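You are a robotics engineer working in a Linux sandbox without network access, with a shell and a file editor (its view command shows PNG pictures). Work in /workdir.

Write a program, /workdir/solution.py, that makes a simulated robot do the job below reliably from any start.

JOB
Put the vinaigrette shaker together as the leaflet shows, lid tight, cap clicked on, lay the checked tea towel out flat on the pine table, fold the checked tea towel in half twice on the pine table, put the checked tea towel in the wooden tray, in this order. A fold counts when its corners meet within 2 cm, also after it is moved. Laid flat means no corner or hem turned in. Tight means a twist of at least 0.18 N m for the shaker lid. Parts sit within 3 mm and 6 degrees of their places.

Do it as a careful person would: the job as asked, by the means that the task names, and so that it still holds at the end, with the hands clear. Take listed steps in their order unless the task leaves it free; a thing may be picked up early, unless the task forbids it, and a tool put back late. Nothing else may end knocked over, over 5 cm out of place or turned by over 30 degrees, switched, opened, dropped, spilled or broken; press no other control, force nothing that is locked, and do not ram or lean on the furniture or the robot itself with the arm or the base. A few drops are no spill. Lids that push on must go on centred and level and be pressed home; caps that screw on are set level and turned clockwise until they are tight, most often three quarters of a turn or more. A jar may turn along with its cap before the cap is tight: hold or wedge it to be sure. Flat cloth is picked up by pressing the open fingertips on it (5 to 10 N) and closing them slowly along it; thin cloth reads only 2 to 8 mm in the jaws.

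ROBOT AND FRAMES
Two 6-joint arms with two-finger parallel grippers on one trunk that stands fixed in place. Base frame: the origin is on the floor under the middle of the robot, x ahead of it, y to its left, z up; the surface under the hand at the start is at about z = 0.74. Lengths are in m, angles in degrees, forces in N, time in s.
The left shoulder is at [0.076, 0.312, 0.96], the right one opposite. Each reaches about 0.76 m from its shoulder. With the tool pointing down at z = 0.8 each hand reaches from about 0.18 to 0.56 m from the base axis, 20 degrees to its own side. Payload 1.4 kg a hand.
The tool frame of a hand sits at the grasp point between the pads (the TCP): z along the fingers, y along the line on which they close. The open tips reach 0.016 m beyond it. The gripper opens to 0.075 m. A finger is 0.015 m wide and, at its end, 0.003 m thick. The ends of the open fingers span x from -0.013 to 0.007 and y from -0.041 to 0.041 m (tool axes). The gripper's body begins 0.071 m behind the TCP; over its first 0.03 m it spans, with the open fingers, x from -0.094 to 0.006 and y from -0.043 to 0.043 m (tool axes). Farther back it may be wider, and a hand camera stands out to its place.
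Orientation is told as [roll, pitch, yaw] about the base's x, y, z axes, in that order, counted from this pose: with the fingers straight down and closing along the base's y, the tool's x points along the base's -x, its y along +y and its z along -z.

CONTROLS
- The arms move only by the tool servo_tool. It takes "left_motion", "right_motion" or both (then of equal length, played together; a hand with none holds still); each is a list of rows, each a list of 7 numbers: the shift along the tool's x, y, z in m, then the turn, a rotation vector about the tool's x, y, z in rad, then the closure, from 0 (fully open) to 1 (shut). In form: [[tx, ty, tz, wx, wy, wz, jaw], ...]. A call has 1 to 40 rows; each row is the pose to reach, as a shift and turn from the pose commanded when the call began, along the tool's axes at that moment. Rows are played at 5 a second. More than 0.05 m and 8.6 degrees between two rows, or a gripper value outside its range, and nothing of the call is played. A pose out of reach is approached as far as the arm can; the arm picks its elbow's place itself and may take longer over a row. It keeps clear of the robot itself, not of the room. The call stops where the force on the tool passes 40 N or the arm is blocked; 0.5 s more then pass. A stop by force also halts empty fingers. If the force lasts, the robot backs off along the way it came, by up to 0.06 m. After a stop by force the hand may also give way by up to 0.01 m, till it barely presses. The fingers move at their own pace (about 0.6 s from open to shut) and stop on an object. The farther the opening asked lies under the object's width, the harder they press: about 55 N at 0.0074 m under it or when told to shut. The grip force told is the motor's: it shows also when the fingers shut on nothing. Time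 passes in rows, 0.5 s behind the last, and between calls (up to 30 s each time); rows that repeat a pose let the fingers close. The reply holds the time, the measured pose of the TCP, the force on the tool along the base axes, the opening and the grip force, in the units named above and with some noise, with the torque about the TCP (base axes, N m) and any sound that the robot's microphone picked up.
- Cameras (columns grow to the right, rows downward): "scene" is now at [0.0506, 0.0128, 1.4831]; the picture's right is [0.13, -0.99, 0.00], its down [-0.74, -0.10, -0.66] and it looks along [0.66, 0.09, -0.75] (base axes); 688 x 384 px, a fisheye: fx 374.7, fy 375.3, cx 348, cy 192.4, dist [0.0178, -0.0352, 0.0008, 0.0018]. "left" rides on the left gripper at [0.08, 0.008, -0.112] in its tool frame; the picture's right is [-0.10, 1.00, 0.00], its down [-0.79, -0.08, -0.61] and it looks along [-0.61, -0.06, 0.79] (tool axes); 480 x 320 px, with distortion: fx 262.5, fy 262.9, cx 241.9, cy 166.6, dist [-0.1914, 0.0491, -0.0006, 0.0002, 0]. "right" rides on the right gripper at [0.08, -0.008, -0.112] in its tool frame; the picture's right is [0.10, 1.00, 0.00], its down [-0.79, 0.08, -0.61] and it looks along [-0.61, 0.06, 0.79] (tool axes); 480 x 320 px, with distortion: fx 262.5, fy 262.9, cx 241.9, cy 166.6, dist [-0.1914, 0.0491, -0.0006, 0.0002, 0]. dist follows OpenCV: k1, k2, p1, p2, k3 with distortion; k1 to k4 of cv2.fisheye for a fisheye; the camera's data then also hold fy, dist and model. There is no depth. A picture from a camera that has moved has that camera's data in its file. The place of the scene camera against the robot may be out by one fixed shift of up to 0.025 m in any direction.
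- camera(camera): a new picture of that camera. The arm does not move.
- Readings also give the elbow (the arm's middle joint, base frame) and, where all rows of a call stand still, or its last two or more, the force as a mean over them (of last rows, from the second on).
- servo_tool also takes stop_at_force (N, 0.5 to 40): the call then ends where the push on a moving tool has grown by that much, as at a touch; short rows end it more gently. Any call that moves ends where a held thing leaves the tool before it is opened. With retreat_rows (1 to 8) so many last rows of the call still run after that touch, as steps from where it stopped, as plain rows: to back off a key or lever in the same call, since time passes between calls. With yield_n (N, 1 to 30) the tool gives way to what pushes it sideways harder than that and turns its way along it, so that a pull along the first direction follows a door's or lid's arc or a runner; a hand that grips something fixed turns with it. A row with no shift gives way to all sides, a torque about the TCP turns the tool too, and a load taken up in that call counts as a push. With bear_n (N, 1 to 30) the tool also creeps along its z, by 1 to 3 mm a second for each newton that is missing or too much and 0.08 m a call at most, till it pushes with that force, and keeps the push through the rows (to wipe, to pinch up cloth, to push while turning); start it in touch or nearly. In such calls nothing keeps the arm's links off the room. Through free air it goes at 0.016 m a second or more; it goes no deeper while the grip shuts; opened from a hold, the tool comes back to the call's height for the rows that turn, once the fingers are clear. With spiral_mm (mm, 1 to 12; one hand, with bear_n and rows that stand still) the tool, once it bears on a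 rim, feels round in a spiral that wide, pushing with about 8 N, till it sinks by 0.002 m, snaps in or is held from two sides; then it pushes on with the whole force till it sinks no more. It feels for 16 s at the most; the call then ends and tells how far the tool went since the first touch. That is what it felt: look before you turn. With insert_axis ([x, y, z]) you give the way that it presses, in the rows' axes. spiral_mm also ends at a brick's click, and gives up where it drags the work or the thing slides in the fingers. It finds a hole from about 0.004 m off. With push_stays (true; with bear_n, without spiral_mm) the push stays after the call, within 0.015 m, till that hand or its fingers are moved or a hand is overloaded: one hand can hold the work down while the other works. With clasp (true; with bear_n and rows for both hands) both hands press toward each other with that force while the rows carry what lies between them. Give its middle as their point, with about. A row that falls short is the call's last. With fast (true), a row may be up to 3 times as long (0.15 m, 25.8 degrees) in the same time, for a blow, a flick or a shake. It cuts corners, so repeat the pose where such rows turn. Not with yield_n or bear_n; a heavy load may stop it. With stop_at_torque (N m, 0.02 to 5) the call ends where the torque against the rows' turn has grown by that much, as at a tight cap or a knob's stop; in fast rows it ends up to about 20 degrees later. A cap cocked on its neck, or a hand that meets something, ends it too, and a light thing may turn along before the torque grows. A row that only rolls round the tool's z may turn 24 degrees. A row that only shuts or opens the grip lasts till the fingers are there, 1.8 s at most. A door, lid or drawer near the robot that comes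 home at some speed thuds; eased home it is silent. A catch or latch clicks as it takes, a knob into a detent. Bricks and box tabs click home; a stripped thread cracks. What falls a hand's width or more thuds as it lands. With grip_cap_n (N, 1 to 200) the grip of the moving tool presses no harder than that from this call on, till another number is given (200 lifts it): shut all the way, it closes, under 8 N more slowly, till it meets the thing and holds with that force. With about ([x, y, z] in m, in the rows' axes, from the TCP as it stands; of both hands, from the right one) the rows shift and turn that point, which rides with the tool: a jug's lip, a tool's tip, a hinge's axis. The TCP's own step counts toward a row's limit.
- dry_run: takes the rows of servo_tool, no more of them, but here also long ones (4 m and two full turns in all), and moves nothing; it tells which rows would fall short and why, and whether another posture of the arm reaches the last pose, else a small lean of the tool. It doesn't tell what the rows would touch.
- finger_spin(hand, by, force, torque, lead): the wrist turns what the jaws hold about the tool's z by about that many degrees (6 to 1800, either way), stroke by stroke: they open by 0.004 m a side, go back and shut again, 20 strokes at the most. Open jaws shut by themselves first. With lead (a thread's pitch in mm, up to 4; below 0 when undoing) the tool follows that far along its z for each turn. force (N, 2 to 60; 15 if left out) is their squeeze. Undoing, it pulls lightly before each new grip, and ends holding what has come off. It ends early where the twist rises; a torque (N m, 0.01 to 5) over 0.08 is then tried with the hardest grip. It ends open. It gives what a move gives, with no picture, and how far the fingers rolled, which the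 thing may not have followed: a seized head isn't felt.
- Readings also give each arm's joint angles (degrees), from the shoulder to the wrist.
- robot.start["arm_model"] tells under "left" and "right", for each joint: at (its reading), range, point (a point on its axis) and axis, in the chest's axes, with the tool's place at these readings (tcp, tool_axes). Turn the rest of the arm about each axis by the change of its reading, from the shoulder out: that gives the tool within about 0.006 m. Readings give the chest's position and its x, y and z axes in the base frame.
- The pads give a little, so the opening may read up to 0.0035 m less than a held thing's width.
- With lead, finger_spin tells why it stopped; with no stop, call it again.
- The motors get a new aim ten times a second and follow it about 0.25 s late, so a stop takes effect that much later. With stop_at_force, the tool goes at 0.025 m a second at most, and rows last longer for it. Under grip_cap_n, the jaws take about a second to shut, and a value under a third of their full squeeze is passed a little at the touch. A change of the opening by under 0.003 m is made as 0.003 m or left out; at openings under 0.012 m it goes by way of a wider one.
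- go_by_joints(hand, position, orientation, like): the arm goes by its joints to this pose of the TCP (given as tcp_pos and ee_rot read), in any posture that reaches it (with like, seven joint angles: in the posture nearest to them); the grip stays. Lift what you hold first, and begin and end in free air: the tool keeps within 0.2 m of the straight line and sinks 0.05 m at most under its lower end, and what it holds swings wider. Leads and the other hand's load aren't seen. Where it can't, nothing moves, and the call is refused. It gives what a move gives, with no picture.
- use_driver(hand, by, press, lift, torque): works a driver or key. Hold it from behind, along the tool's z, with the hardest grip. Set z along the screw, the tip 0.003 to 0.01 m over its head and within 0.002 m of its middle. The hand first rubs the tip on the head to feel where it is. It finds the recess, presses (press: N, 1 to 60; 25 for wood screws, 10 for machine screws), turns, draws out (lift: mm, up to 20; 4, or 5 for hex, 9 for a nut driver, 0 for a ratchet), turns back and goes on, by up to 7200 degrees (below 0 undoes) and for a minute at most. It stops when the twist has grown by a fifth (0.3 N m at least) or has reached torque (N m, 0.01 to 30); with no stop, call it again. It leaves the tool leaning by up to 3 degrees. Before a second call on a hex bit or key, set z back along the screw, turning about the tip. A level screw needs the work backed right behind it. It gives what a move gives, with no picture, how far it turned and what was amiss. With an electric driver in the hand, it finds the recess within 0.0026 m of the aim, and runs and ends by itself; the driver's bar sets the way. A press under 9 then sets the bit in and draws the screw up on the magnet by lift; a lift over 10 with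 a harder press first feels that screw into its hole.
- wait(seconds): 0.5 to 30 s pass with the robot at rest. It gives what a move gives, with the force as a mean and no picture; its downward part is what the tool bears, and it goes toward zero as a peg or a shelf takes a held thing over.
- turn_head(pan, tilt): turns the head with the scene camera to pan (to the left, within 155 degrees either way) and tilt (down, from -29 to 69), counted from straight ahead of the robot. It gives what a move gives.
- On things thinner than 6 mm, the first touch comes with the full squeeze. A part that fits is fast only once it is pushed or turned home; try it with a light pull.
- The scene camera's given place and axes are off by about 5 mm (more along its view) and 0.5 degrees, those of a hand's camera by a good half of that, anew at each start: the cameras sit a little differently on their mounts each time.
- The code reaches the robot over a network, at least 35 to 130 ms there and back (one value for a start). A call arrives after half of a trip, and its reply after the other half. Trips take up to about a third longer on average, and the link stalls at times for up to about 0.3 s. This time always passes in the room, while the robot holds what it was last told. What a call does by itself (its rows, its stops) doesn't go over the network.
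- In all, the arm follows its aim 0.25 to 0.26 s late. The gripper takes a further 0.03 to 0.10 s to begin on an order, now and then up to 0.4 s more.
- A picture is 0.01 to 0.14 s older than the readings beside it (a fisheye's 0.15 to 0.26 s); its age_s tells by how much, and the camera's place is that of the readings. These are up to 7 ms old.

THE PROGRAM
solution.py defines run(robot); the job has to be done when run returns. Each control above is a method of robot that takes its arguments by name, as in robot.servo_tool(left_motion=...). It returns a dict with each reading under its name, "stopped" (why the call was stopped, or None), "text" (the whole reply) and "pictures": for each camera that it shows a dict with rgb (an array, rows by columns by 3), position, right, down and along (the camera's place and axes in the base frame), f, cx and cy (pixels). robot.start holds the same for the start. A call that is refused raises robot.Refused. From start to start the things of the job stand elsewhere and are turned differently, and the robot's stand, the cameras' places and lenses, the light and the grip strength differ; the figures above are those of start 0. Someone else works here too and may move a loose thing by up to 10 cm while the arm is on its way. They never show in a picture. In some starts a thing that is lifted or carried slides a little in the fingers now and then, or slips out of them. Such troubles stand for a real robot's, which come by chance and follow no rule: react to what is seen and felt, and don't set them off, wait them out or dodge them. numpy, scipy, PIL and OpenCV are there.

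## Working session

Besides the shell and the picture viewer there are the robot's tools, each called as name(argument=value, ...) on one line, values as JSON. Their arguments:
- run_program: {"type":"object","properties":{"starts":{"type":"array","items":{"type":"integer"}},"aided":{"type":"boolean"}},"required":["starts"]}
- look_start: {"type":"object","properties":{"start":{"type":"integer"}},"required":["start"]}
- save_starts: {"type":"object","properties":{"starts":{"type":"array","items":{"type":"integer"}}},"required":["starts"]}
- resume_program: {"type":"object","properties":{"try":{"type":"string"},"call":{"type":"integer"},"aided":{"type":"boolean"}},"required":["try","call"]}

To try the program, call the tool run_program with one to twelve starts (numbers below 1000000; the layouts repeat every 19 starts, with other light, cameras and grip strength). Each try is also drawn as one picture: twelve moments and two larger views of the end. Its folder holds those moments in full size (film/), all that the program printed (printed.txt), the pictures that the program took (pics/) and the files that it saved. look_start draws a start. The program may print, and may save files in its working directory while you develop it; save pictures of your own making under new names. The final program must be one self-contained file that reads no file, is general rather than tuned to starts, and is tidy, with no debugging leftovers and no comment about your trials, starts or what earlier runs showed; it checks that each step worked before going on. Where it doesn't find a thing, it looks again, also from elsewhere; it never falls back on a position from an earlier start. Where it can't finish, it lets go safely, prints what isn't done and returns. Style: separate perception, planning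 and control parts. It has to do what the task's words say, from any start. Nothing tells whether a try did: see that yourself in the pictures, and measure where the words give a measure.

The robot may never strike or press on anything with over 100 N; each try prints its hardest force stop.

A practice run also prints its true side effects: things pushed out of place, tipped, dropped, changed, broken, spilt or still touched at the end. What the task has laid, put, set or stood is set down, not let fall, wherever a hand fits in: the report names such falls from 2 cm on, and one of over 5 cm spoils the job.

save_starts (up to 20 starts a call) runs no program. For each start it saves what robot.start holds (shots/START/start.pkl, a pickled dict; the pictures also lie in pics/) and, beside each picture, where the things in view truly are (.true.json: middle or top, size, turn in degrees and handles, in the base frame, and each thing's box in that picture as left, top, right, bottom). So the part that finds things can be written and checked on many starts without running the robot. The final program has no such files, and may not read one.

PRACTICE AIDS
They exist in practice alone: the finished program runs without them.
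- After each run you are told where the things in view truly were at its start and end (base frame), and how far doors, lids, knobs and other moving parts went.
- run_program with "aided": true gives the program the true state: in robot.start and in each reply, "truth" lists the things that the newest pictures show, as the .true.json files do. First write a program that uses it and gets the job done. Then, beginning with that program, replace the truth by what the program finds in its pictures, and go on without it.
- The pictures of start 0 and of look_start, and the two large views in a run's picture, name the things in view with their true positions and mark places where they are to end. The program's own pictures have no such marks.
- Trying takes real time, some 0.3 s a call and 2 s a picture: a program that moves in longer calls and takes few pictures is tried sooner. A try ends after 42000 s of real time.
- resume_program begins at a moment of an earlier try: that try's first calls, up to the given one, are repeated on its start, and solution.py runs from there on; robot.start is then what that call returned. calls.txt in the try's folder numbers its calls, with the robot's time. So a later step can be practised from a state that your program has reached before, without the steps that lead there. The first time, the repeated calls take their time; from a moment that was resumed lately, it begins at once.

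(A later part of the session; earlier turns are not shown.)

```bash
cd /workdir/dev; python3 - <<'EOF'
s=open('xt.py').read()
s=s[:s.index('def nose')]
s+='''def move_shaker(job,site=(0.34,0.58)):
    sj=object.__new__(ShakerJob); sj.rig,sj.arm,sj.layout,sj.parts,sj.held=job.rig,job.rig.left,job.layout,job.parts,None
    sj.take_by_lid(); job.rig.straight({sj.arm:sj.arm.target.raised(0.04)},pace=0.012); sj.put(standing(SHAKER,vec(site,TABLE))); job.rig.travel(sj.arm,parking(sj.arm),gap=WIDEST); job.room=Room(job.layout,job.parts.values(),heap=False); away(job,'laid2')
def slide(job,end,yaw,pull=3):
    rig=job.rig; L,R=rig.arms; st={a:station_of(a) for a in rig.arms}; d=at_height(st[L].point-st[R].point,0); turn=yaw+90-bearing(d)
    goal={a:Station(vec(end,st[a].point[2]+0.007*(a is L))+heading(yaw+90)*norm(d)*(a is L),st[a].yaw+turn,UPRIGHT) for a in rig.arms}; up=lambda s:replace(s,point=s.point+UP*0.008)
    job.carry({a:[up(st[a].toward(goal[a],0.1)),up(st[a].toward(goal[a],0.9)),goal[a]] for a in rig.arms},pace=0.015,push={a:heading(yaw+90)*a.side*pull for a in rig.arms})
    rig.relax(L,R); job.release(L,R); job.withdraw(); away(job,'slid')
def pinch_poses(arm,spot,yaws,room,gap):
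    poses=[(cost+(pitch/22)**2,tips_at(spot,tool_axes(yaw,pitch))) for (cost,yaw),pitch in itertools.product(yaws,range(-42,43,6))]
    return sorted(((total,pose) for cost,pose in poses if (total:=cost+0.5*awkwardness(arm,pose,room,gap))<math.inf),key=lambda o:o[0])[:40]
def plan_pinches(arms,spec,room):
    O={a:pinch_poses(a,s,y,room,g) for a,(s,y,g) in spec.items()}
    for picks in sorted(itertools.product(*O.values()),key=lambda p:sum(x[0] for x in p)):
        poses=dict(zip(O,(p[1] for p in picks)))
        if arm_gap(arms,poses)>0.03 and arm_gap(arms,{a:p.raised(0.065) for a,p in poses.items()})>0.025: return poses
    raise Trouble('no room for both hands')
def holdS(job,yaw=-15,inset=0.028,gap=0.07,force=7,cin=(0.010,0.018),cgap=0.05):
    rig=job.rig; L,R=rig.arms; S=sheet(job,yaw); u,v=heading(S.yaw),heading(S.yaw+90); corners={R:S.corner(1,-1),L:S.corner(-1,-1)}
    off={R:corners[R].inward*inset,L:u*cin[0]+v*cin[1]}; gaps_={R:gap,L:cgap}
    yaws={R:[(abs(t)/15,S.yaw-45+t) for t in (0,15,-15)],L:[(abs(t)/10,S.yaw-90+t) for t in (0,15,-15)]}
    poses=plan_pinches(rig.arms,{a:(corners[a].tip+off[a],yaws[a],gaps_[a]) for a in rig.arms},job.room); trace([(round(yaw_of(p)),round(angle_between(p.R[:,2],-UP))) for p in poses.values()])
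    for a in rig.arms:
        rig.follow({a:[overhead(a,poses[a]),poses[a].raised(0.065)]},gap=WIDEST,grip_cap_n=200,hold=3)
    for a in rig.arms:
        seen,n=job.glance(a,corners[a].tip).corner_at(corners[a],0.025); trace('corner',a.name,n,mm(seen.tip-corners[a].tip),near_truth(seen.tip)); poses[a]=poses[a].shifted(seen.tip-corners[a].tip); corners[a]=seen
    for a in rig.arms: rig.grip([a],gaps_[a],hold=0)
    up={a:p.raised(0.02) for a,p in poses.items()}; rig.straight(up,pace=0.015); rig.settle(up,within=0.002,tries=3)
    press(job,poses,force); level(job,list(poses),0.06); off={a:at_height(fingertips(a)-corners[a].tip,0) for a in rig.arms}
    job.work_jaws({a:np.zeros(3) for a in poses},0); rig.straight({a:a.pose.raised(0.008) for a in poses},pace=0.01); job.holding|=set(poses)
    spy('pinched',L,R); trace([a.opening for a in poses],mm(list(off.values()))); job.check_grips()
    state=(S.yaw,S.size,list(job.sag.values()),[station_of(a) for a in rig.arms],list(off.values())); cp(job,'held2',state); return state
def layS(job,state,shift=(0,0),turn=0,more=0.01,floor=0.012,pull=2,look=0.15):
    rig=job.rig; L,R=rig.arms; yaw,(w,l),sag,s0,off=state; job.sag,s0,off=(dict(zip(rig.arms,x)) for x in (sag,s0,off)); job.holding=set(rig.arms); l*=0.985
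    T=rotation(UP*turn); way=heading(yaw+turn+90); drop=l-0.02; mid=at_height(s0[L].point+s0[R].point,0)/2
    base={a:mid+T@(at_height(s0[a].point,0)-mid)+vec(shift,TABLE) for a in rig.arms}; off={a:T@o for a,o in off.items()}
    st=lambda a,u,h: Station(base[a]+way*(u-0.02)+UP*(h+job.sag[a]*(h<0.1)),s0[a].yaw+turn,T@s0[a].lean); push={a:unit(base[a]-base[rig.other(a)])*pull for a in rig.arms}
    job.carry({a:[replace(s0[a],point=at_height(s0[a].point+way*0.01,TABLE+0.06)),st(a,0.08,0.3),st(a,0.0,drop+0.04),st(a,-0.03,drop+0.03)] for a in rig.arms},hold=8,pace=0.022); spy('hang',None); trace(mm(norm(C()-fingertips(R))))
    apex=drop-l/2-more
    job.carry({a:[st(a,0.007,drop-0.014)]+[st(a,drop-draping(h,0.008)-0.01*h/drop,h) for h in np.linspace(drop-0.04,apex,7)] for a in rig.arms},pace=0.015); spy('apex',None); trace(*gaps()); cp(job,'apex',state)
    ends={a:Corner(base[a]-off[a],heading(bearing(way)+45*(-a.side))) for a in rig.arms}
    def sight(within):
        for a in rig.arms:
            seen,n=job.glance(a,ends[a].tip).corner_at(ends[a],within); trace('under',a.name,n,mm(seen.tip-ends[a].tip),near_truth(seen.tip,0.06)); ends[a]=seen
    span=norm(base[L]-base[R])
    def at(a,h):
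        pins={b:ends[b].tip+off[b] for b in rig.arms}; pins[L]=pins[R]+unit(pins[L]-pins[R])*min(span,norm(pins[R]-pins[L]))
        return replace(st(a,0,h),point=pins[a]+way*(draping(h,0.02)-draping(floor,0.02))+UP*(h+job.sag[a]))
    job.carry({a:[st(a,l/2-0.03,apex),st(a,0.13,0.19)] for a in rig.arms},pace=0.015,hold=3); sight(0.05)
    job.carry({a:[at(a,0.15),at(a,0.11)] for a in rig.arms},pace=0.015,hold=3); spy('low',L,R)
    job.carry({a:[at(a,0.07),at(a,0.04),at(a,0.022)] for a in rig.arms},pace=0.01); rig.settle({a:a.target for a in rig.arms},within=0.002,tries=2)
    job.carry({a:[at(a,floor)] for a in rig.arms},pace=0.005); spy('landed',L,R); trace(*gaps()); cp(job,'landed')
    job.release(L,R,gap=0.045); job.withdraw(); away(job,'fold2')
'''
open('xt.py','w').write(s)
EOF
./mk.sh xt.py 030_start62 laid 'foldM(job,d=0.002,centre=(0.38,-0.045),yaw=0); slide(job,(0.275,-0.11),-15)'
python3 fk.py 030_start62 laid 2>&1 | tail -20
./mk.sh xt.py 030_start62 laid 'layS(job,holdS(job))'
python3 fk.py 030_start62 laid "
class FS:
    yaw=-15; size=vec(0.18,0.5)
    def at(s,a,b): return vec(0.41,0.09,TABLE)+heading(-15)*a+heading(75)*b
    corner=Sheet.corner
sheet=lambda j,y: FS()
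job.layout.board.centre=job.layout.board.centre+vec(0,0.0)" 2>&1 | tail -20
```

```text
resume 030_start62 call 379
  close left [0.386 0.321 0.782] 0.004
  close left [0.391 0.329 0.778] 0.002
  close left [0.394 0.336 0.775] 0.003
  close left [0.394 0.336 0.775] 0.003
  close left [0.394 0.336 0.775] 0.003
  close left [0.394 0.336 0.775] 0.003
  close left [0.394 0.336 0.775] 0.003
  close left [0.394 0.336 0.775] 0.003
  close left [0.394 0.336 0.775] 0.003
  close left [0.394 0.336 0.775] 0.003
  close left [0.394 0.336 0.775] 0.003
  close left [0.394 0.336 0.781] 0.002
[0] slid c1-c0 [21, 482, -15] c2-c3 [29, 494, 0] c3-c0 [335, -11, -16] max 605 605 open 0.95 top 0.76
3.880648374557495 ['0.237 [(1, 1, -91, 0), (2, 2, 89, 0)]', '0.239 [(5, 5, -91, 0), (5, 5, 89, 0)]', '0.247 [(8, 8, -90, 0), (8, 8, 90, 0)]', '0.221 [(4, 3, -90, 0), (5, 3, 90, 0)]', '0.22 [(5, 2, -104, 0), (3, 2, 76, 0)]']
rows 184
resume 030_start62 call 379
  guard 0.025 18 19 0.061 [array([ 0.422, -0.157,  0.817])]
  guard 0.027 0 5 0.035 [array([ 0.272, -0.111,  0.779]), array([ 0.423, -0.157,  0.772])]
  guard 0.006 15 26 0.034 [array([ 0.252, -0.144,  1.253]), array([ 0.397, -0.205,  1.233])]
  guard 0.01 28 29 0.034 [array([0.336, 0.137, 0.975]), array([0.488, 0.082, 0.958])]
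  guard 0.01 0 11 0.067 [array([ 0.3  , -0.002,  0.948]), array([ 0.449, -0.055,  0.937])]
  guard 0.027 0 7 0.077 [array([ 0.291, -0.038,  0.872]), array([ 0.441, -0.089,  0.864])]
[0] fold2 c1-c0 [21, 482, -15] c2-c3 [29, 494, 0] c3-c0 [335, -11, -16] max 605 605 open 0.95 top 0.76
6.557237148284912 ['0.003 [(65, 65, -105, 0), (54, 54, -60, 0)]', '0.01 [(59, 5, -105, 0), (50, 34, -60, 0)]', '0.01 [(10, 10, -105, 0), (30, 19, -60, 0)]', '0.03 [(10, 10, -105, 0), (20, 19, -60, 0)]', '0.036 [(10, 8, -105, 0), (19, 19, -60, 0)]', '0.041 [(8, 8, -105, 0), (19, 19, -60, 0)]']
rows 253
```

```bash
cd /workdir/dev; python3 - <<'EOF'
import re
p='src/30_planning.py'; s=open(p).read()
a=s.index('def ball_gaps'); b=s.index('def leant_into_reach')
s=s[:a]+'''def arm_gaps(postures):
    """The room between the two arms at {arm: joint angles}: for each ball of one, and for the grippers' bodies."""
    these, those = (arm.chain.balls(q) for arm, q in postures.items())
    this, that = (arm.chain.forward(q) for arm, q in postures.items())
    points = that.to_local(this.to_base(BODY_POINTS[::3]))
    bodies = [norm(points - np.clip(points, *np.transpose(box))).min() for box in BODY_BOXES]
    return vec((norm(these[:, None] - those) - Chain.RADII[:, None] - Chain.RADII).min(0), bodies)


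def arm_gap(arms, poses):
    """The least room between the two arms at {arm: Pose}; an arm that is not named stays where it is."""
    return arm_gaps({arm: arm.joints_for(poses[arm]) if arm in poses else arm.goal for arm in arms}).min()


'''+s[b:]
open(p,'w').write(s)
p='src/32_cloth_planning.py'; s=open(p).read()
s=s.replace("residuals, balls = [], {arm: arm.chain.balls(postures.get(arm, arm.goal)) for arm in arms}","residuals, postures = [], {arm: postures.get(arm, arm.goal) for arm in arms}")
s=s.replace("body_gaps(balls[arm])","body_gaps(arm.chain.balls(postures[arm]))")
s=s.replace("np.maximum(0.04 - ball_gaps(*balls.values()).min(0), 0) / 0.004","np.maximum(0.036 - arm_gaps(postures), 0) / 0.004")
open(p,'w').write(s)
EOF
grep -n ball_gaps src/*
./mk.sh xt.py 030_start62 laid 'layS(job,holdS(job))'
cat > /tmp/fs.txt <<'EOF'
class FS:
    yaw=-15; size=vec(0.18,0.5)
    def at(s,a,b): return vec(0.41,0.09,TABLE)+heading(-15)*a+heading(75)*b
    corner=Sheet.corner
sheet=lambda j,y: FS()
EOF
python3 fk.py 030_start62 laid "$(cat /tmp/fs.txt)" 2>&1 | tail -20
./mk.sh xt.py 030_start62 laid 'move_shaker(job); foldM(job,d=0.002,centre=(0.38,-0.045),yaw=0); slide(job,(0.275,-0.11),-15); layS(job,holdS(job))'
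```

```text
resume 030_start62 call 379
  guard 0.025 18 19 0.061 [array([ 0.422, -0.157,  0.817])]
  guard 0.027 0 5 0.035 [array([ 0.272, -0.111,  0.779]), array([ 0.423, -0.157,  0.772])]
[0] fold2 c1-c0 [21, 482, -15] c2-c3 [29, 494, 0] c3-c0 [335, -11, -16] max 605 605 open 0.95 top 0.76
10.970264911651611 ['0.036 [(65, 65, -105, 0), (53, 53, -60, 0)]', '0.036 [(59, 8, -105, 0), (49, 40, -60, 0)]', '0.036 [(12, 11, -105, 0), (36, 22, -60, 0)]', '0.036 [(10, 10, -105, 0), (21, 20, -60, 0)]', '0.036 [(10, 8, -105, 0), (20, 19, -60, 0)]', '0.039 [(8, 8, -105, 0), (19, 19, -60, 0)]']
rows 253
resume 030_start62 call 379
```

resume_program(try="030_start62", call=379, aided=true)

```text
start 62: the program ran to its end; ended at 1017 s after 101 calls; force stops 0; side effects: none; picture: runs/096_start62/film.png
truly, at the start (base frame, m): vinaigrette shaker middle [0.567, 0.199, 0.767], turned 81.0 degrees; strainer insert middle [0.406, 0.342, 0.754], turned -126.0 degrees; shaker lid middle [0.308, 0.396, 0.764], turned -136.0 degrees; spout cap middle [0.326, 0.236, 0.755], turned -21.0 degrees; checked tea towel middle [0.373, -0.029, 0.764], its own corners [[0.402, -0.084, 0.741], [0.246, 0.004, 0.741], [0.295, -0.092, 0.743], [0.57, -0.007, 0.741]], 16% lying open; pine table top [0.535, -0.05, 0.74], turned -90.0 degrees; linen tray top [0.336, -0.437, 0.745], turned -99.0 degrees; prep board middle [0.36, 0.296, 0.743], turned -94.0 degrees
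truly, at the end (base frame, m): vinaigrette shaker middle [0.34, 0.584, 0.8], turned -77.0 degrees; shaker lid middle [0.34, 0.584, 0.862], turned 17.0 degrees; spout cap middle [0.34, 0.584, 0.878], turned -72.0 degrees; checked tea towel middle [0.341, -0.086, 0.749], its own corners [[0.385, -0.198, 0.751], [0.365, -0.167, 0.746], [0.408, -0.229, 0.741], [0.371, -0.209, 0.759]], 24% lying open; pine table top [0.535, -0.05, 0.74], turned -90.0 degrees; linen tray top [0.336, -0.437, 0.745], turned -99.0 degrees; wooden tray middle [0.336, -0.437, 0.755], turned -99.0 degrees; prep board middle [0.36, 0.296, 0.743], turned -94.0 degrees
[405] laid2 c1-c0 [21, 482, -15] c2-c3 [29, 494, 0] c3-c0 [335, -11, -16] max 605 605 open 0.95 top 0.76
[436] slid c1-c0 [-1, 378, 0] c2-c3 [22, 370, 6] c3-c0 [4, 7, 1] max 378 378 open 0.45 top 0.773
[480] fold2 c1-c0 [-20, 31, -5] c2-c3 [37, -20, -18] c3-c0 [-14, -11, 8] max 76 75 open 0.24 top 0.785
real 448 calls 480
```

```bash
cd /workdir/dev; ./t.sh 096_start62 260 | grep -v -e lowered -e 'last look' | tail -50
```

```text
[405] laid2 c1-c0 [21, 482, -15] c2-c3 [29, 494, 0] c3-c0 [335, -11, -16] max 605 605 open 0.95 top 0.76
[405] checkpoint laid2
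[406] sheet [365, 502] -1.3 [414, -44, 740]
[415] pressed [([-2, 2, -2], (8.1)), ([-2, 1, 8], (8.8))]
[417] level left [(-1.0, -6), (-1.0, -3), (-1.0, -9)] 10.2
[417] level right [(0.74, 28), (1.03, 15), (1.52, 8)] 9.1
[419] [0.0018, 0.0022]
[419] checkpoint held1
[419] carry 0.24 [(0, 0, -91, 0), (3, 3, 89, 0)]
[420] carry 0.242 [(4, 4, -91, 0), (3, 3, 89, 0)]
[421] carry 0.25 [(8, 8, -90, 0), (7, 7, 90, 0)]
[424] hang [[477, -302, 21], [489, 196, 27], [490, 195, 25], [477, -294, 28]] [([3, 12, 6], {}), ([4, -16, 3], {})]
[424] [[484, 200, 185], [472, -294, 182]]
[424] carry 0.226 [(5, 3, -90, 0), (6, 3, 90, 0)]
[427] landed [[457, -302, 1], [467, 196, 13], [478, 194, 9], [459, -295, 1]] [([0, 15, -1], {}), ([0, -12, 3], {})]
[427] c1-c0 [10, 498, 12] c2-c3 [19, 489, 8] c3-c0 [2, 7, 0] max 498 498 open 0.49 top 0.764
[427] carry 0.224 [(5, 2, -103, 0), (3, 2, 77, 0)]
[432] opened [[427, -173, 1], [426, 205, 1], [453, 204, 8], [431, -166, 2]] [([7, 0, 3], {}), ([6, -5, 0], {})]
[436] slid c1-c0 [-1, 378, 0] c2-c3 [22, 370, 6] c3-c0 [4, 7, 1] max 378 378 open 0.45 top 0.773
[436] checkpoint slid
[437] sheet [180, 467] -14.4 [403, 70, 740]
[437] [(-104, 12), (-59, 24)]
[440] corner left 2 [-6, 0, 0] {}
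[441] corner right 2 [-8, 2, 0] {0: [0, -1, 1], 3: [4, 6, 2]}
[449] pressed [([2, -3, 3], (6.5)), ([-3, 0, 5], (6.4))]
[453] level left [(0.49, 16), (0.87, 21), (0.96, 18), (1.46, -9), (1.46, -7)] 9.5
[453] level right [(-0.73, -36), (-1.09, -9), (-1.09, -15), (-1.72, -13), (-2.16, -13)] 6.2
[457] pinched [[423, -160, 11], [422, 200, 1], [452, 197, 6], [419, -154, 38]] [([11, -14, 7], {}), ([3, -1, 3], {0: [10, -13, -7], 3: [6, -7, 20]})]
[457] [0.0028, 0.0022] [[16, 12, 0], [-18, 24, 0]]
[457] checkpoint held2
[457] carry 0.036 [(61, 61, -105, 0), (54, 54, -61, 0)]
[459] hang [[396, -219, 462], [370, -155, 11], [443, -204, 13], [373, -221, 481]] []
[459] [14, 461, 457, 31]
[459] carry 0.035 [(55, 11, -105, 0), (50, 43, -61, 0)]
[461] apex [[472, 87, 189], [372, -149, 10], [418, -203, 1], [466, 82, 217]] []
[461] c1-c0 [-100, -236, -179] c2-c3 [-48, -285, -216] c3-c0 [-6, -5, 28] max 361 295 open 0.32 top 0.967
[461] checkpoint apex
[461] carry 0.036 [(19, 19, -105, 0), (40, 29, -61, 0)]
[463] under left 1 [-30, 8, 0] {}
[464] under right 2 [-19, -34, 0] {2: [10, 1, 2]}
[464] carry 0.036 [(17, 14, -105, 0), (29, 27, -61, 0)]
[467] low [[417, -113, 112], [373, -148, 9], [419, -203, 2], [415, -107, 140]] [([0, -4, 5], {}), ([1, 8, 3], {0: [7, -12, -6], 3: [5, -6, 22]})]
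[467] carry 0.036 [(14, 14, -105, 0), (27, 27, -61, 0)]
[470] carry 0.036 [(14, 14, -105, 0), (27, 27, -61, 0)]
[473] landed [[400, -198, 12], [373, -165, 5], [422, -220, 1], [398, -193, 40]] [([3, -5, 7], {}), ([0, -6, 2], {0: [9, -11, -7], 1: [-18, 22, -14], 2: [31, -33, -18], 3: [7, -6, 21]})]
[473] c1-c0 [-27, 33, -7] c2-c3 [24, -27, -39] c3-c0 [-2, 5, 28] max 74 74 open 0.24 top 0.785
[473] checkpoint landed
[476] opened [[385, -198, 11], [365, -167, 6], [408, -231, 4], [373, -204, 38]] [([0, -1, -1], {}), ([5, -4, 0], {0: [-11, -14, -5], 1: [-31, 17, -10], 2: [12, -47, -12], 3: [-23, -20, 22]})]
[480] fold2 c1-c0 [-20, 31, -5] c2-c3 [37, -20, -18] c3-c0 [-14, -11, 8] max 76 75 open 0.24 top 0.785
[480] checkpoint fold2
```

```bash
cd /workdir/dev; cat z.py; python3 - <<'EOF'
from env import *
L=load_log('096_start62'); print([(v.call,'S' if v.fisheye else 'h') for v in L['views']])
EOF
./zz.sh 096_start62 -22 5 0.7
```

```text
"""z.py RUN:call[,RUN:call...] cols : zoomed views"""
from env import *
from v9 import mark
ims=[]; logs={}
for a in sys.argv[1].split(','):
    r,calls=a.split(':'); L=load_log(r)
    for v in L['views']:
        if str(v.call) in calls.split('+'):
            ims.append(cv2.resize(mark(v)[110:350,170:530] if v.fisheye else mark(v)[0:240,60:420],(600,400),interpolation=cv2.INTER_CUBIC))
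show(ims,int(sys.argv[2]),float(sys.argv[3]) if len(sys.argv)>3 else 1.0)
[(381, 'h'), (383, 'h'), (385, 'h'), (392, 'h'), (405, 'S'), (406, 'S'), (408, 'h'), (409, 'h'), (423, 'h'), (424, 'h'), (426, 'h'), (427, 'h'), (431, 'h'), (432, 'h'), (436, 'S'), (437, 'S'), (440, 'h'), (441, 'h'), (456, 'h'), (457, 'h'), (459, 'S'), (461, 'S'), (463, 'h'), (464, 'h'), (466, 'h'), (467, 'h'), (472, 'h'), (473, 'h'), (475, 'h'), (476, 'h'), (480, 'S')]
```

View /workdir/view/a.png

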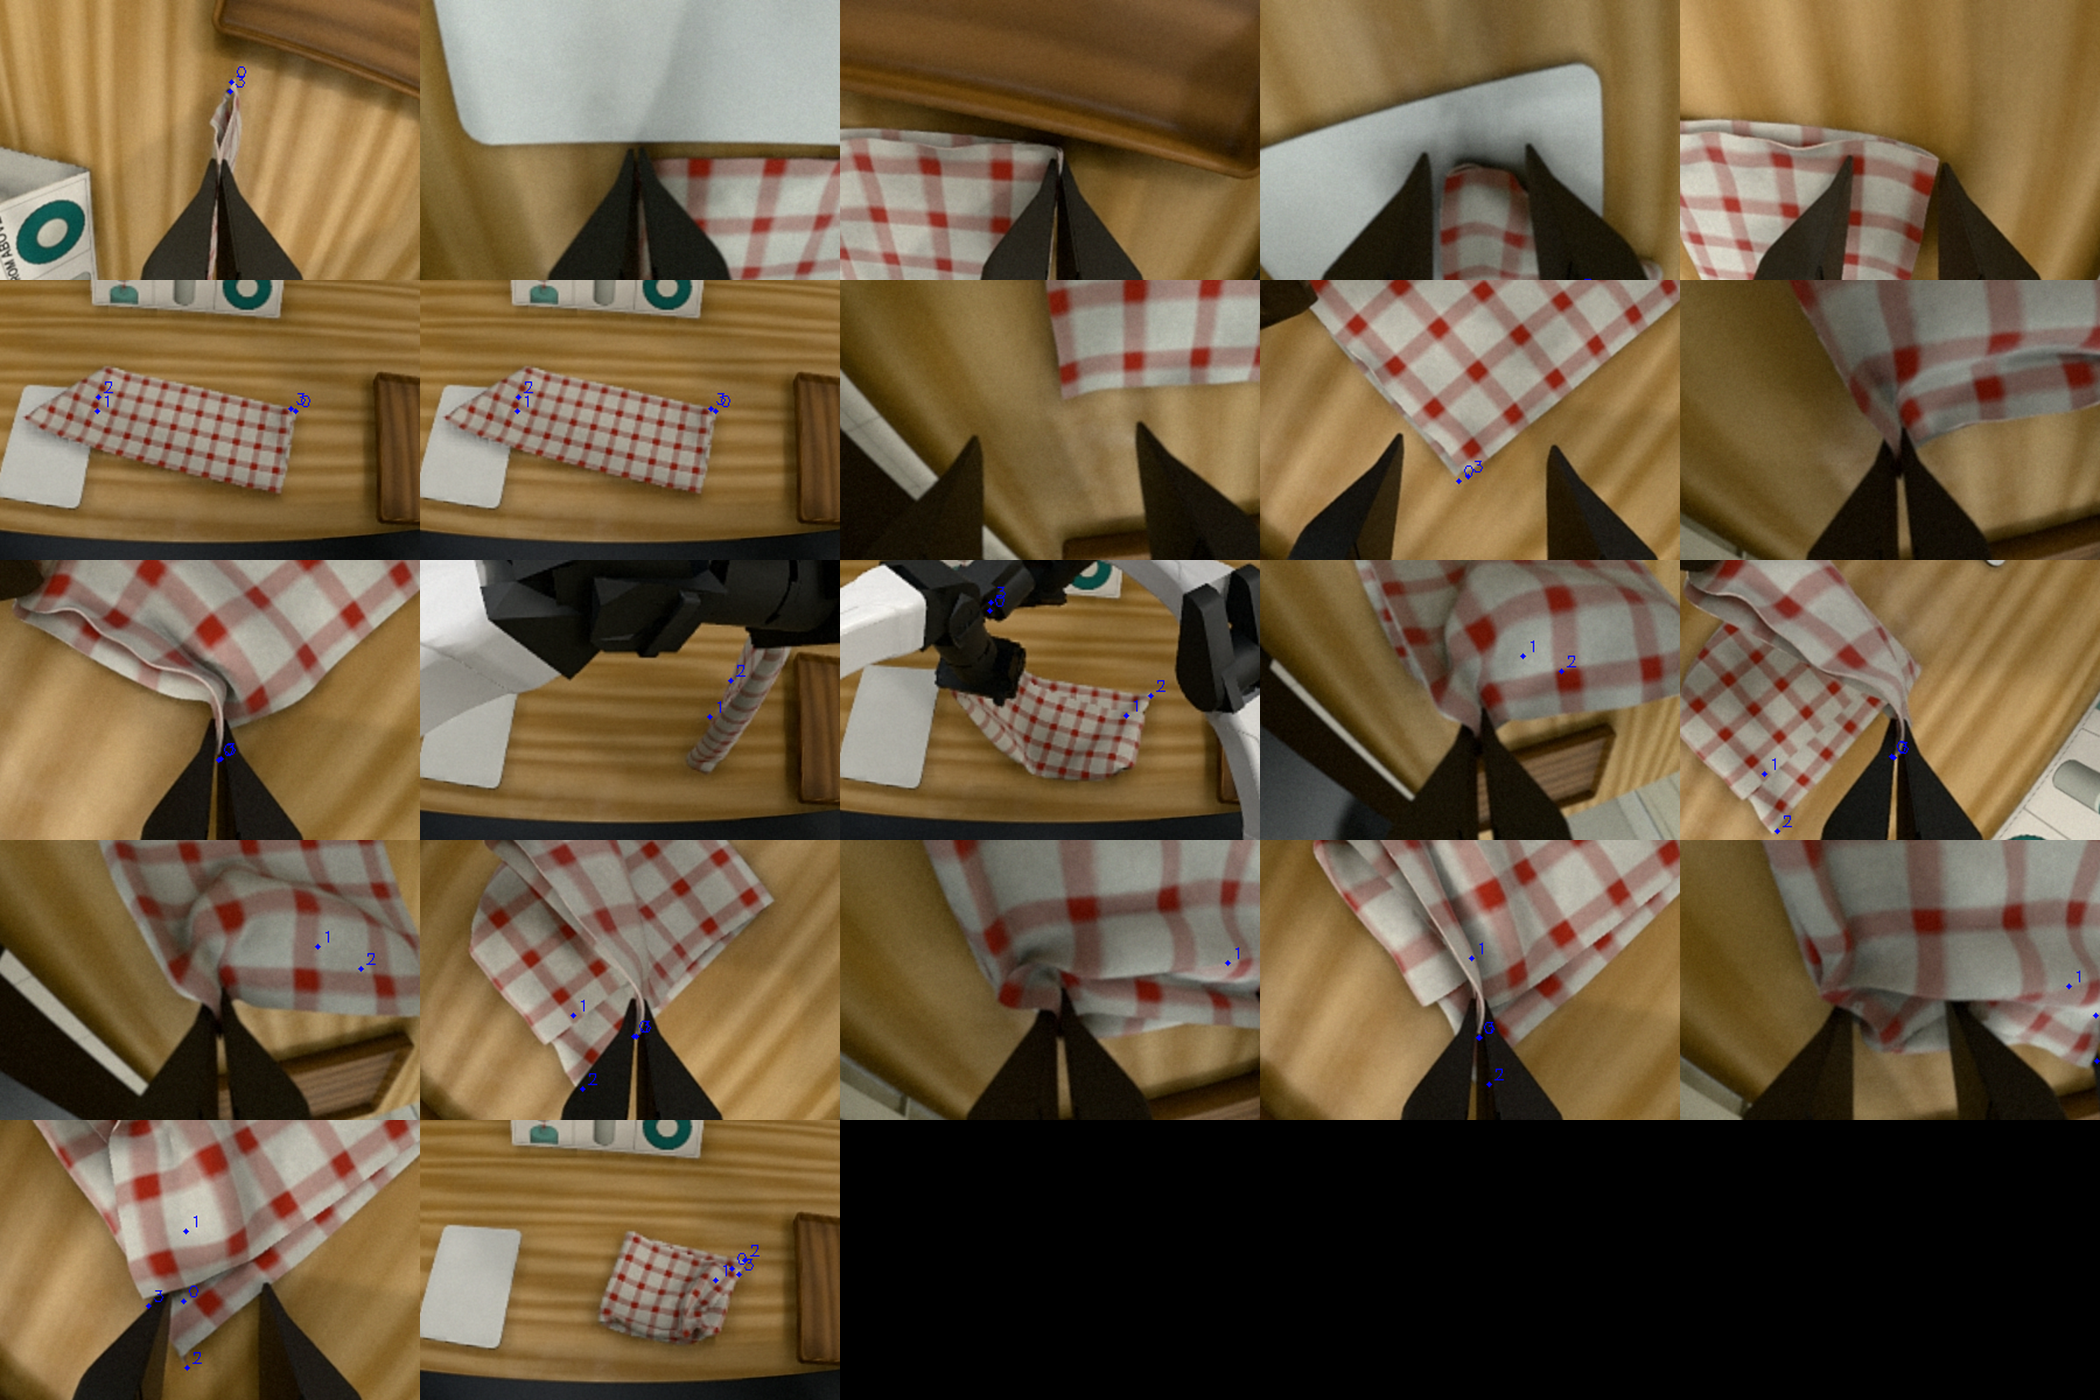

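```bash
cd /workdir/dev; for r in 088 089 090 091 093 094 095; do echo == $r; ./t.sh ${r}_start62 230 | grep -E "hang|landed|fold2|sheet|\[0\.00" | tail -7; done
```

```text
== 088
[419] sheet [183, 505] -0.5 [393, -45, 740]
== 089
[419] sheet [183, 505] -0.5 [393, -45, 740]
[431] sheet [183, 507] 33.9 [383, -30, 740]
[444] [0.002, 0.0026]
[449] hang [[527, -110, 1], [485, -161, 1], [513, 13, 42], [516, -16, 43]] [([1, 4, -3], {}), ([5, 1, 1], {})]
[455] landed [[511, -96, 1], [448, -177, 4], [467, 8, 1], [510, 7, 1]] [([-1, -3, -1], {}), ([3, -1, 1], {})]
[463] fold2 c1-c0 [-65, -80, 2] c2-c3 [-41, 1, 0] c3-c0 [-4, 105, 0] max 195 195 open 0.29 top 0.782
[463] checkpoint fold2
== 090
[414] sheet [185, 502] -0 [384, -44, 740]
[426] sheet [185, 505] 36.8 [370, -37, 740]
[441] [0.0036, 0.0022]
[446] hang [[546, 19, 18], [513, 26, 16], [514, 35, 26], [543, 28, 41]] [([0, 3, 2], {}), ([1, 0, -3], {})]
[449] landed [[527, 32, 2], [491, 18, 1], [486, 42, 1], [508, 38, 1]] [([8, -5, -1], {}), ([2, -7, -2], {})]
[457] fold2 c1-c0 [-36, -13, -1] c2-c3 [-21, 5, 0] c3-c0 [-20, 6, -1] max 42 42 open 0.26 top 0.77
[457] checkpoint fold2
== 091
[414] sheet [184, 502] -0 [384, -44, 740]
[425] sheet [185, 505] 35.2 [379, -23, 740]
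[440] [0.0088, 0.0032]
[445] hang [[568, -62, 1], [485, -52, 6], [541, 44, 29], [539, 33, 54]] [([5, 4, 12], {}), ([-1, -2, -6], {})]
[448] landed [[559, -61, 1], [479, -71, 1], [505, 36, 9], [494, 39, 3]] [([9, -3, 6], {}), ([16, -8, 7], {})]
[456] fold2 c1-c0 [-81, -9, 0] c2-c3 [11, -4, 7] c3-c0 [-66, 101, 2] max 121 121 open 0.3 top 0.772
[456] checkpoint fold2
== 093
[424] sheet [184, 505] 37.1 [395, -46, 740]
[440] [0.0022, 0.0028]
[445] hang [[538, -113, 1], [448, -72, 9], [497, 35, 24], [513, 24, 45]] [([5, 0, 6], {}), ([1, -4, 0], {})]
[448] landed [[533, -106, 8], [425, -65, 1], [459, 30, 1], [470, 29, 3]] [([1, 2, 0], {}), ([7, 0, 2], {})]
[456] fold2 c1-c0 [-108, 41, -9] c2-c3 [-11, 1, -2] c3-c0 [-63, 135, -7] max 155 155 open 0.27 top 0.779
[456] checkpoint fold2
== 094
[424] sheet [184, 505] 37 [395, -46, 740]
[441] [0.003, 0.0028]
[454] hang [[526, 30, 24], [497, 47, 25], [490, 70, 53], [525, 32, 48]] [([4, -2, 8], {}), ([3, 1, -2], {})]
[457] landed [[501, 22, 8], [490, 37, 1], [431, 66, 11], [484, 21, 8]] [([2, -9, 3], {}), ([2, -7, -1], {})]
[465] fold2 c1-c0 [-11, 14, -7] c2-c3 [-53, 44, 3] c3-c0 [-17, -1, 0] max 82 82 open 0.27 top 0.77
[465] checkpoint fold2
== 095
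[461] hang [[472, -14, 63], [468, 19, 64], [482, 35, 90], [474, -11, 88]] [([2, 1, 1], {}), ([6, 2, 0], {})]
```

```bash
cd /workdir/dev; cat > e7.py <<'EOF'
from e2 import *
for k,(run,l) in sorted(lay.items()):
    layout=unplain(l); room=Room(layout,[],heap=False); s=plan_spread(layout)
    for dx in (0,0.02):
        c=vec(s.centre,TABLE)+vec(dx,0,0); u,v=heading(s.yaw),heading(s.yaw+90); at=lambda a,b: c+u*a+v*b
        y=[(abs(t)/10,s.yaw+side+t) for side in (90,-90) for t in (0,12,-12)]
        print(k,mm(c[:2]),s.yaw,'C1',pair({L:(at(-0.158,0),y),R:(at(0.158,0),y)},room,0.056),'C2',pair({R:(at(-0.158,0),y),L:(at(0.158,0),y)},room,0.056))
EOF
python3 e7.py
```

```text
0 [387, -80] 0 C1 (6.9, [('l', -90, 0), ('r', -90, -18)], 0.03) C2 (9.8, [('r', 90, 0), ('l', -78, 42)], 0.071)
0 [407, -80] 0 C1 (7.0, [('l', -90, 6), ('r', -90, -30)], 0.033) C2 [40, 0]
1 [412, -55] -6 C1 (5.7, [('l', -96, 6), ('r', -96, -24)], 0.061) C2 [37, 0]
1 [432, -55] -6 C1 (7.5, [('l', -96, 0), ('r', 72, 36)], 0.028) C2 [39, 0]
2 [412, 10] -6 C1 (8.3, [('l', -96, 6), ('r', 72, 36)], 0.063) C2 (8.0, [('r', 84, 6), ('l', -84, 42)], 0.032)
2 [432, 10] -6 C1 (8.6, [('l', -96, 0), ('r', 72, 42)], 0.053) C2 [32, 0]
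3 [387, -85] 0 C1 (6.8, [('l', -90, 0), ('r', -90, -18)], 0.029) C2 (10.0, [('r', 90, 0), ('l', -78, 42)], 0.073)
3 [407, -85] 0 C1 (6.9, [('l', -90, 6), ('r', -90, -30)], 0.032) C2 [40, 0]
4 [387, -80] 0 C1 (8.6, [('l', -90, 6), ('r', 90, 30)], 0.031) C2 (9.8, [('r', 90, 0), ('l', -78, 42)], 0.071)
4 [407, -80] 0 C1 [30, 0] C2 [40, 0]
5 [404, -45] -4 C1 (6.4, [('l', -94, 6), ('r', -94, -24)], 0.06) C2 (8.7, [('r', 86, 0), ('l', -82, 42)], 0.036)
5 [424, -45] -4 C1 (7.4, [('l', -94, 0), ('r', 74, 36)], 0.027) C2 [40, 0]
6 [395, -10] -2 C1 (7.7, [('l', -92, 6), ('r', -92, -24)], 0.061) C2 (7.2, [('r', 88, 0), ('l', 88, -30)], 0.055)
6 [415, -10] -2 C1 (8.2, [('l', -92, 6), ('r', 76, 42)], 0.055) C2 (7.8, [('r', 88, 0), ('l', -80, 42)], 0.031)
7 [395, -25] -2 C1 (7.3, [('l', -92, 6), ('r', -92, -24)], 0.06) C2 (8.3, [('r', 88, 0), ('l', -80, 36)], 0.033)
7 [415, -25] -2 C1 (8.1, [('l', -92, 6), ('r', 76, 42)], 0.055) C2 (8.2, [('r', 88, 0), ('l', -80, 42)], 0.034)
9 [387, 15] 0 C1 (9.0, [('l', -90, 0), ('r', -90, -30)], 0.061) C2 (7.4, [('r', 90, 6), ('l', 90, -24)], 0.076)
9 [407, 15] 0 C1 (9.3, [('l', -90, 6), ('r', 78, 42)], 0.053) C2 (5.4, [('r', 90, 0), ('l', 90, -24)], 0.042)
10 [387, -25] 0 C1 (7.8, [('l', -90, 0), ('r', -90, -24)], 0.053) C2 (8.7, [('r', 90, 6), ('l', -90, 42)], 0.078)
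10 [407, -25] 0 C1 (8.6, [('l', -90, 6), ('r', 78, 36)], 0.041) C2 (7.8, [('r', 90, 0), ('l', -78, 36)], 0.036)
16 [387, -140] 0 C1 (8.2, [('l', -90, 18), ('r', 90, 18)], 0.03) C2 [37, 0]
16 [407, -140] 0 C1 [23, 0] C2 [40, 0]
```

```bash
cd /workdir/dev; for r in $(ls ../runs | grep -E '^0(3[1-9]|[4-8][0-9])_start'); do echo "$r $(grep -E 'fold1|fold2|folded' ../runs/$r/trace.txt 2>/dev/null | grep -v checkpoint | cut -c1-110 | tr '\n' '|')"; done
```

```text
031_start62 [413] fold1 open 0.47 top 0.777 [ 0.244 -0.28   0.741] [0.268 0.213 0.741] [0.262 0.187 0.752] [ 0.239 -0.271 |[427] fold2 open 0.22 top 0.784 [0.262 0.188 0.779] [0.263 0.193 0.741] [0.258 0.157 0.746] [0.264 0.199 0.747|
032_start62 
033_start62 
034_start62 
035_start62 [404] fold1 c2-c1 [13, 3, 9] c3-c0 [13, 4, -3] c1-c0 [21, 494, -5] max 498 open 0.5|
036_start62 
037_start62 
038_start62 
039_start62 
040_start62 [406] fold1 c1-c0 [1, 28, 2] c2-c3 [5, 6, 2] c3-c0 [331, -99, -3] max 356 open 0.5 top 0.761|[431] fold2 c1-c0 [-87, 227, 0] c2-c3 [81, 153, 4] c3-c0 [5, 4, 0] max 243 open 0.33 top 0.778|
041_start62 
042_start62 [417] fold1 c1-c0 [15, 7, -5] c2-c3 [0, 12, 0] c3-c0 [340, -52, -9] max 344 open 0.48 top 0.762|
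043_start62 [415] fold1 c1-c0 [-12, 3, 2] c2-c3 [-13, -41, -11] c3-c0 [28, 344, 11] max 345 open 0.47 top 0.769|
044_start62 [424] fold1 c1-c0 [-18, 8, 8] c2-c3 [0, -23, -5] c3-c0 [13, 353, 9] max 353 open 0.48 top 0.77|
045_start62 [415] fold1 c1-c0 [32, 19, -2] c2-c3 [25, 38, 0] c3-c0 [345, -69, -2] max 371 open 0.46 top 0.765|[448] fold2 c1-c0 [-61, 153, -1] c2-c3 [71, 210, -1] c3-c0 [-26, 35, 0] max 249 open 0.28 top 0.782|
046_start62 
047_start62 
048_start62 
049_start62 
050_start62 [416] fold1 c1-c0 [4, 9, 0] c2-c3 [4, -10, 3] c3-c0 [349, -41, 1] max 357 open 0.49 top 0.763|[448] fold2 c1-c0 [-38, 137, 0] c2-c3 [87, 247, 11] c3-c0 [-30, -30, 0] max 262 open 0.31 top 0.783|
051_start62 [452] fold2 c1-c0 [-40, 217, 5] c2-c3 [51, 211, 3] c3-c0 [27, 5, 0] max 230 open 0.3 top 0.793|
052_start62 
053_start62 
054_start62 [450] fold2 c1-c0 [5, 6, -2] c2-c3 [24, 5, 11] c3-c0 [-17, 11, 4] max 27 open 0.26 top 0.78|
055_start62 [454] fold2 c1-c0 [-81, 161, -3] c2-c3 [98, 215, 7] c3-c0 [-29, -11, -3] max 236 open 0.35 top 0.791|
056_start62 [462] fold2 c1-c0 [-63, 246, 0] c2-c3 [94, 176, 7] c3-c0 [-13, 21, -3] max 254 open 0.34 top 0.781|
057_start62 
058_start62 [474] fold2 c1-c0 [-18, 199, 4] c2-c3 [98, 150, 5] c3-c0 [-11, 25, -3] max 200 open 0.31 top 0.783|
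059_start62 
060_start62 [460] fold2 c1-c0 [-14, 145, 0] c2-c3 [45, 163, 9] c3-c0 [9, 4, 0] max 176 open 0.28 top 0.781|
061_start62 [463] fold2 c1-c0 [6, 5, 0] c2-c3 [24, 4, 12] c3-c0 [-15, -4, 4] max 27 open 0.26 top 0.78|
062_start62 
063_start62 [428] fold1 c1-c0 [29, 24, -2] c2-c3 [20, 11, -3] c3-c0 [354, -27, 1] max 374 open 0.51 top 0.774|[479] fold2 c1-c0 [-104, 276, 9] c2-c3 [84, 241, 4] c3-c0 [-100, 69, -9] max 310 open 0.32 top 0.781|
064_start62 
065_start62 
066_start62 [475] fold1 c1-c0 [42, -6, -4] c2-c3 [17, -27, 0] c3-c0 [352, 20, -3] max 369 top 0.758|
067_start62 
068_start62 
069_start62 
070_start62 [478] fold2 c1-c0 [11, 17, 2] c2-c3 [5, -4, -1] c3-c0 [53, -20, -18] max 66 top 0.779|
071_start62 
072_start62 [479] fold2 c1-c0 [-25, 16, -1] c2-c3 [1, -7, 0] c3-c0 [-4, 0, -8] max 33 top 0.774|
073_start62 
074_start62 [481] fold2 c1-c0 [-25, 15, 1] c2-c3 [2, -7, -1] c3-c0 [-5, -1, -6] max 33 top 0.774|
075_start62 [425] fold1 c1-c0 [45, 5, -2] c2-c3 [7, -14, -12] c3-c0 [345, 23, 11] max 352 352 open 0.44 top 0.78|
076_start62 [428] fold1 c1-c0 [15, 486, -7] c2-c3 [27, 493, 0] c3-c0 [134, -8, -16] max 511 511 open 0.55 top 0.764|
077_start62 [419] fold1 c1-c0 [-16, 495, 2] c2-c3 [-30, 490, 0] c3-c0 [18, 12, 0] max 502 502 open 0.49 top 0.766|
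078_start62 [442] fold2 c1-c0 [19, 1, -5] c2-c3 [26, 66, -8] c3-c0 [6, -51, 3] max 71 71 open 0.25 top 0.771|
079_start62 [428] fold1 c1-c0 [89, 74, -4] c2-c3 [-20, -6, 6] c3-c0 [341, -78, -4] max 350 350 open 0.49 top 0.769|
080_start62 
081_start62 [427] fold1 c1-c0 [44, 496, 11] c2-c3 [-10, 492, 0] c3-c0 [28, 21, -1] max 513 513 open 0.49 top 0.777|
082_start62 [429] fold1 c1-c0 [45, 495, 11] c2-c3 [-7, 490, 0] c3-c0 [28, 23, -2] max 513 513 open 0.5 top 0.777|
083_start62 
084_start62 
085_start62 [416] fold1 c1-c0 [14, 492, 2] c2-c3 [23, 425, -14] c3-c0 [5, 68, 12] max 494 494 open 0.38 top 0.771|
086_start62 [416] fold1 c1-c0 [11, 492, 2] c2-c3 [14, 481, 1] c3-c0 [2, 8, 0] max 492 492 open 0.44 top 0.769|
087_start62 [418] fold1 c1-c0 [6, 498, 5] c2-c3 [12, 486, 0] c3-c0 [11, 6, 0] max 498 498 open 0.51 top 0.755|
088_start62 
089_start62 [463] fold2 c1-c0 [-65, -80, 2] c2-c3 [-41, 1, 0] c3-c0 [-4, 105, 0] max 195 195 open 0.29 top 0.782|
```

```bash
cd /workdir/dev; for r in 054 061 072; do echo == $r; ./t.sh ${r}_start62 230 | tail -14; done; python3 - <<'EOF'
from env import *
from v9 import mark
ims=[]
for r in ('054','061','072','070'):
    V=load_log(r+'_start62')['views']
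    for v in V[-5:]:
        ims.append(cv2.resize(mark(v)[110:350,170:530] if v.fisheye else mark(v)[0:240,60:420],(600,400),interpolation=cv2.INTER_CUBIC))
show(ims,5,0.68)
EOF
```

```text
== 054
[424] pressed [-2.765 -0.777  7.884] 15.21 11.19
[427] tuck right f 15.21 open 0.0048 0.0046 [[17, -15], [16, -14], [-17, -9], [-31, -14]]
[427] carry (30,) 0.4049
[430] shift None -100 0
[437] pressed [-2.975  0.697 -1.828] 13.32 12
[440] tuck left f 13.32 open 0.002 0.002 [[1, 6], [2, 4], [8, 12], [7, 10]]
[440] open 0.002 0.0044 span 0.2091
[440] carry (0, 30) 0.03804
[441] carry (0, 30) 0.04716
[443] hang c1-c0 [5, 5, 2] c2-c3 [8, 0, -26] c3-c0 [24, 18, 28] max 41 open 0.07 top 0.993 [58, 60, 60, 86]
[443] carry (0, 30) 0.03204
[445] laid c1-c0 [5, 6, -2] c2-c3 [25, 5, 9] c3-c0 [-17, 11, 5] max 27 open 0.25 top 0.781
[450] fold2 c1-c0 [5, 6, -2] c2-c3 [24, 5, 11] c3-c0 [-17, 11, 4] max 27 open 0.26 top 0.78
[450] checkpoint fold2
== 061
[421] shift None
[427] pressed [-4.077 -1.257  7.754] 20.97 15.11
[430] level right [(25, 21), (18, 21), (-7, 21), (-3, 21)] 1.47
[439] pressed [-2.91   3.852 -2.126] 18.28 16
[447] level left [(-25, 18), (12, 19), (10, 19), (-21, 20), (-16, 19), (26, 19), (21, 19), (-23, 20)] -1.24
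[452] both [0.006, 0.0028] [0.0028, 0.0028] [[1, 0, 0], [1, -1, 0]] [[18, -1], [16, -3], [-22, -4], [-35, -8]]
[452] open 0.0028 0.0028 span 0.2067
[452] carry (0, 30) 0.0347
[453] carry (0, 30) 0.04231
[455] hang c1-c0 [5, 6, 2] c2-c3 [-2, 5, -27] c3-c0 [39, 4, 27] max 48 open 0.06 top 0.985 [53, 55, 53, 80]
[455] carry (0, 30) 0.02851
[457] laid c1-c0 [6, 5, 0] c2-c3 [23, 3, 11] c3-c0 [-16, -4, 4] max 26 open 0.23 top 0.78
[463] fold2 c1-c0 [6, 5, 0] c2-c3 [24, 4, 12] c3-c0 [-15, -4, 4] max 27 open 0.26 top 0.78
[463] checkpoint fold2
== 072
[460] level right [31, 13, 8] -1.34
[464] plough right open 0.0032 0.0032 down [-1, -3, 10] went 30 held {0: [2, -9, 19], 1: [2, -4, 2]} moved [[45, 8, 31], [41, 3, 14], [-7, -3, 0], [-7, -2, 0]]
[464] checkpoint held2
[464] carry 0.04 [(22, 22, -97, 0), (21, 21, 83, 0)]
[466] over [[0, 1, 1], [0, 0, 1]]
[466] carry 0.05261 [(22, 22, -97, 0), (21, 21, 83, 0)]
[468] near [[0, 1, 1], [0, 0, 1]]
[468] carry 0.05211 [(22, 22, -97, 0), (21, 21, 83, 0)]
[471] landed c1-c0 [2, 6, -16] c2-c3 [3, -8, 2] c3-c0 [31, -11, -29] max 47 top 0.779 moved [[-2, 0, 3], [0, -3, 3]] tips [6, 1, 16] {0: [0, -13, 21], 1: [2, -7, 5], 2: [34, -32, -6], 3: [31, -24, -8]}
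[471] checkpoint landed
[474] opened [[15, 1, 3], [5, -4, -8], [1, -2, -4], [1, -2, -2]]
[476] lifted [[38, -14, -24], [11, -4, -9], [1, -2, -5], [3, -3, -2]]
[479] fold2 c1-c0 [-25, 16, -1] c2-c3 [1, -7, 0] c3-c0 [-4, 0, -8] max 33 top 0.774
[479] checkpoint fold2
```

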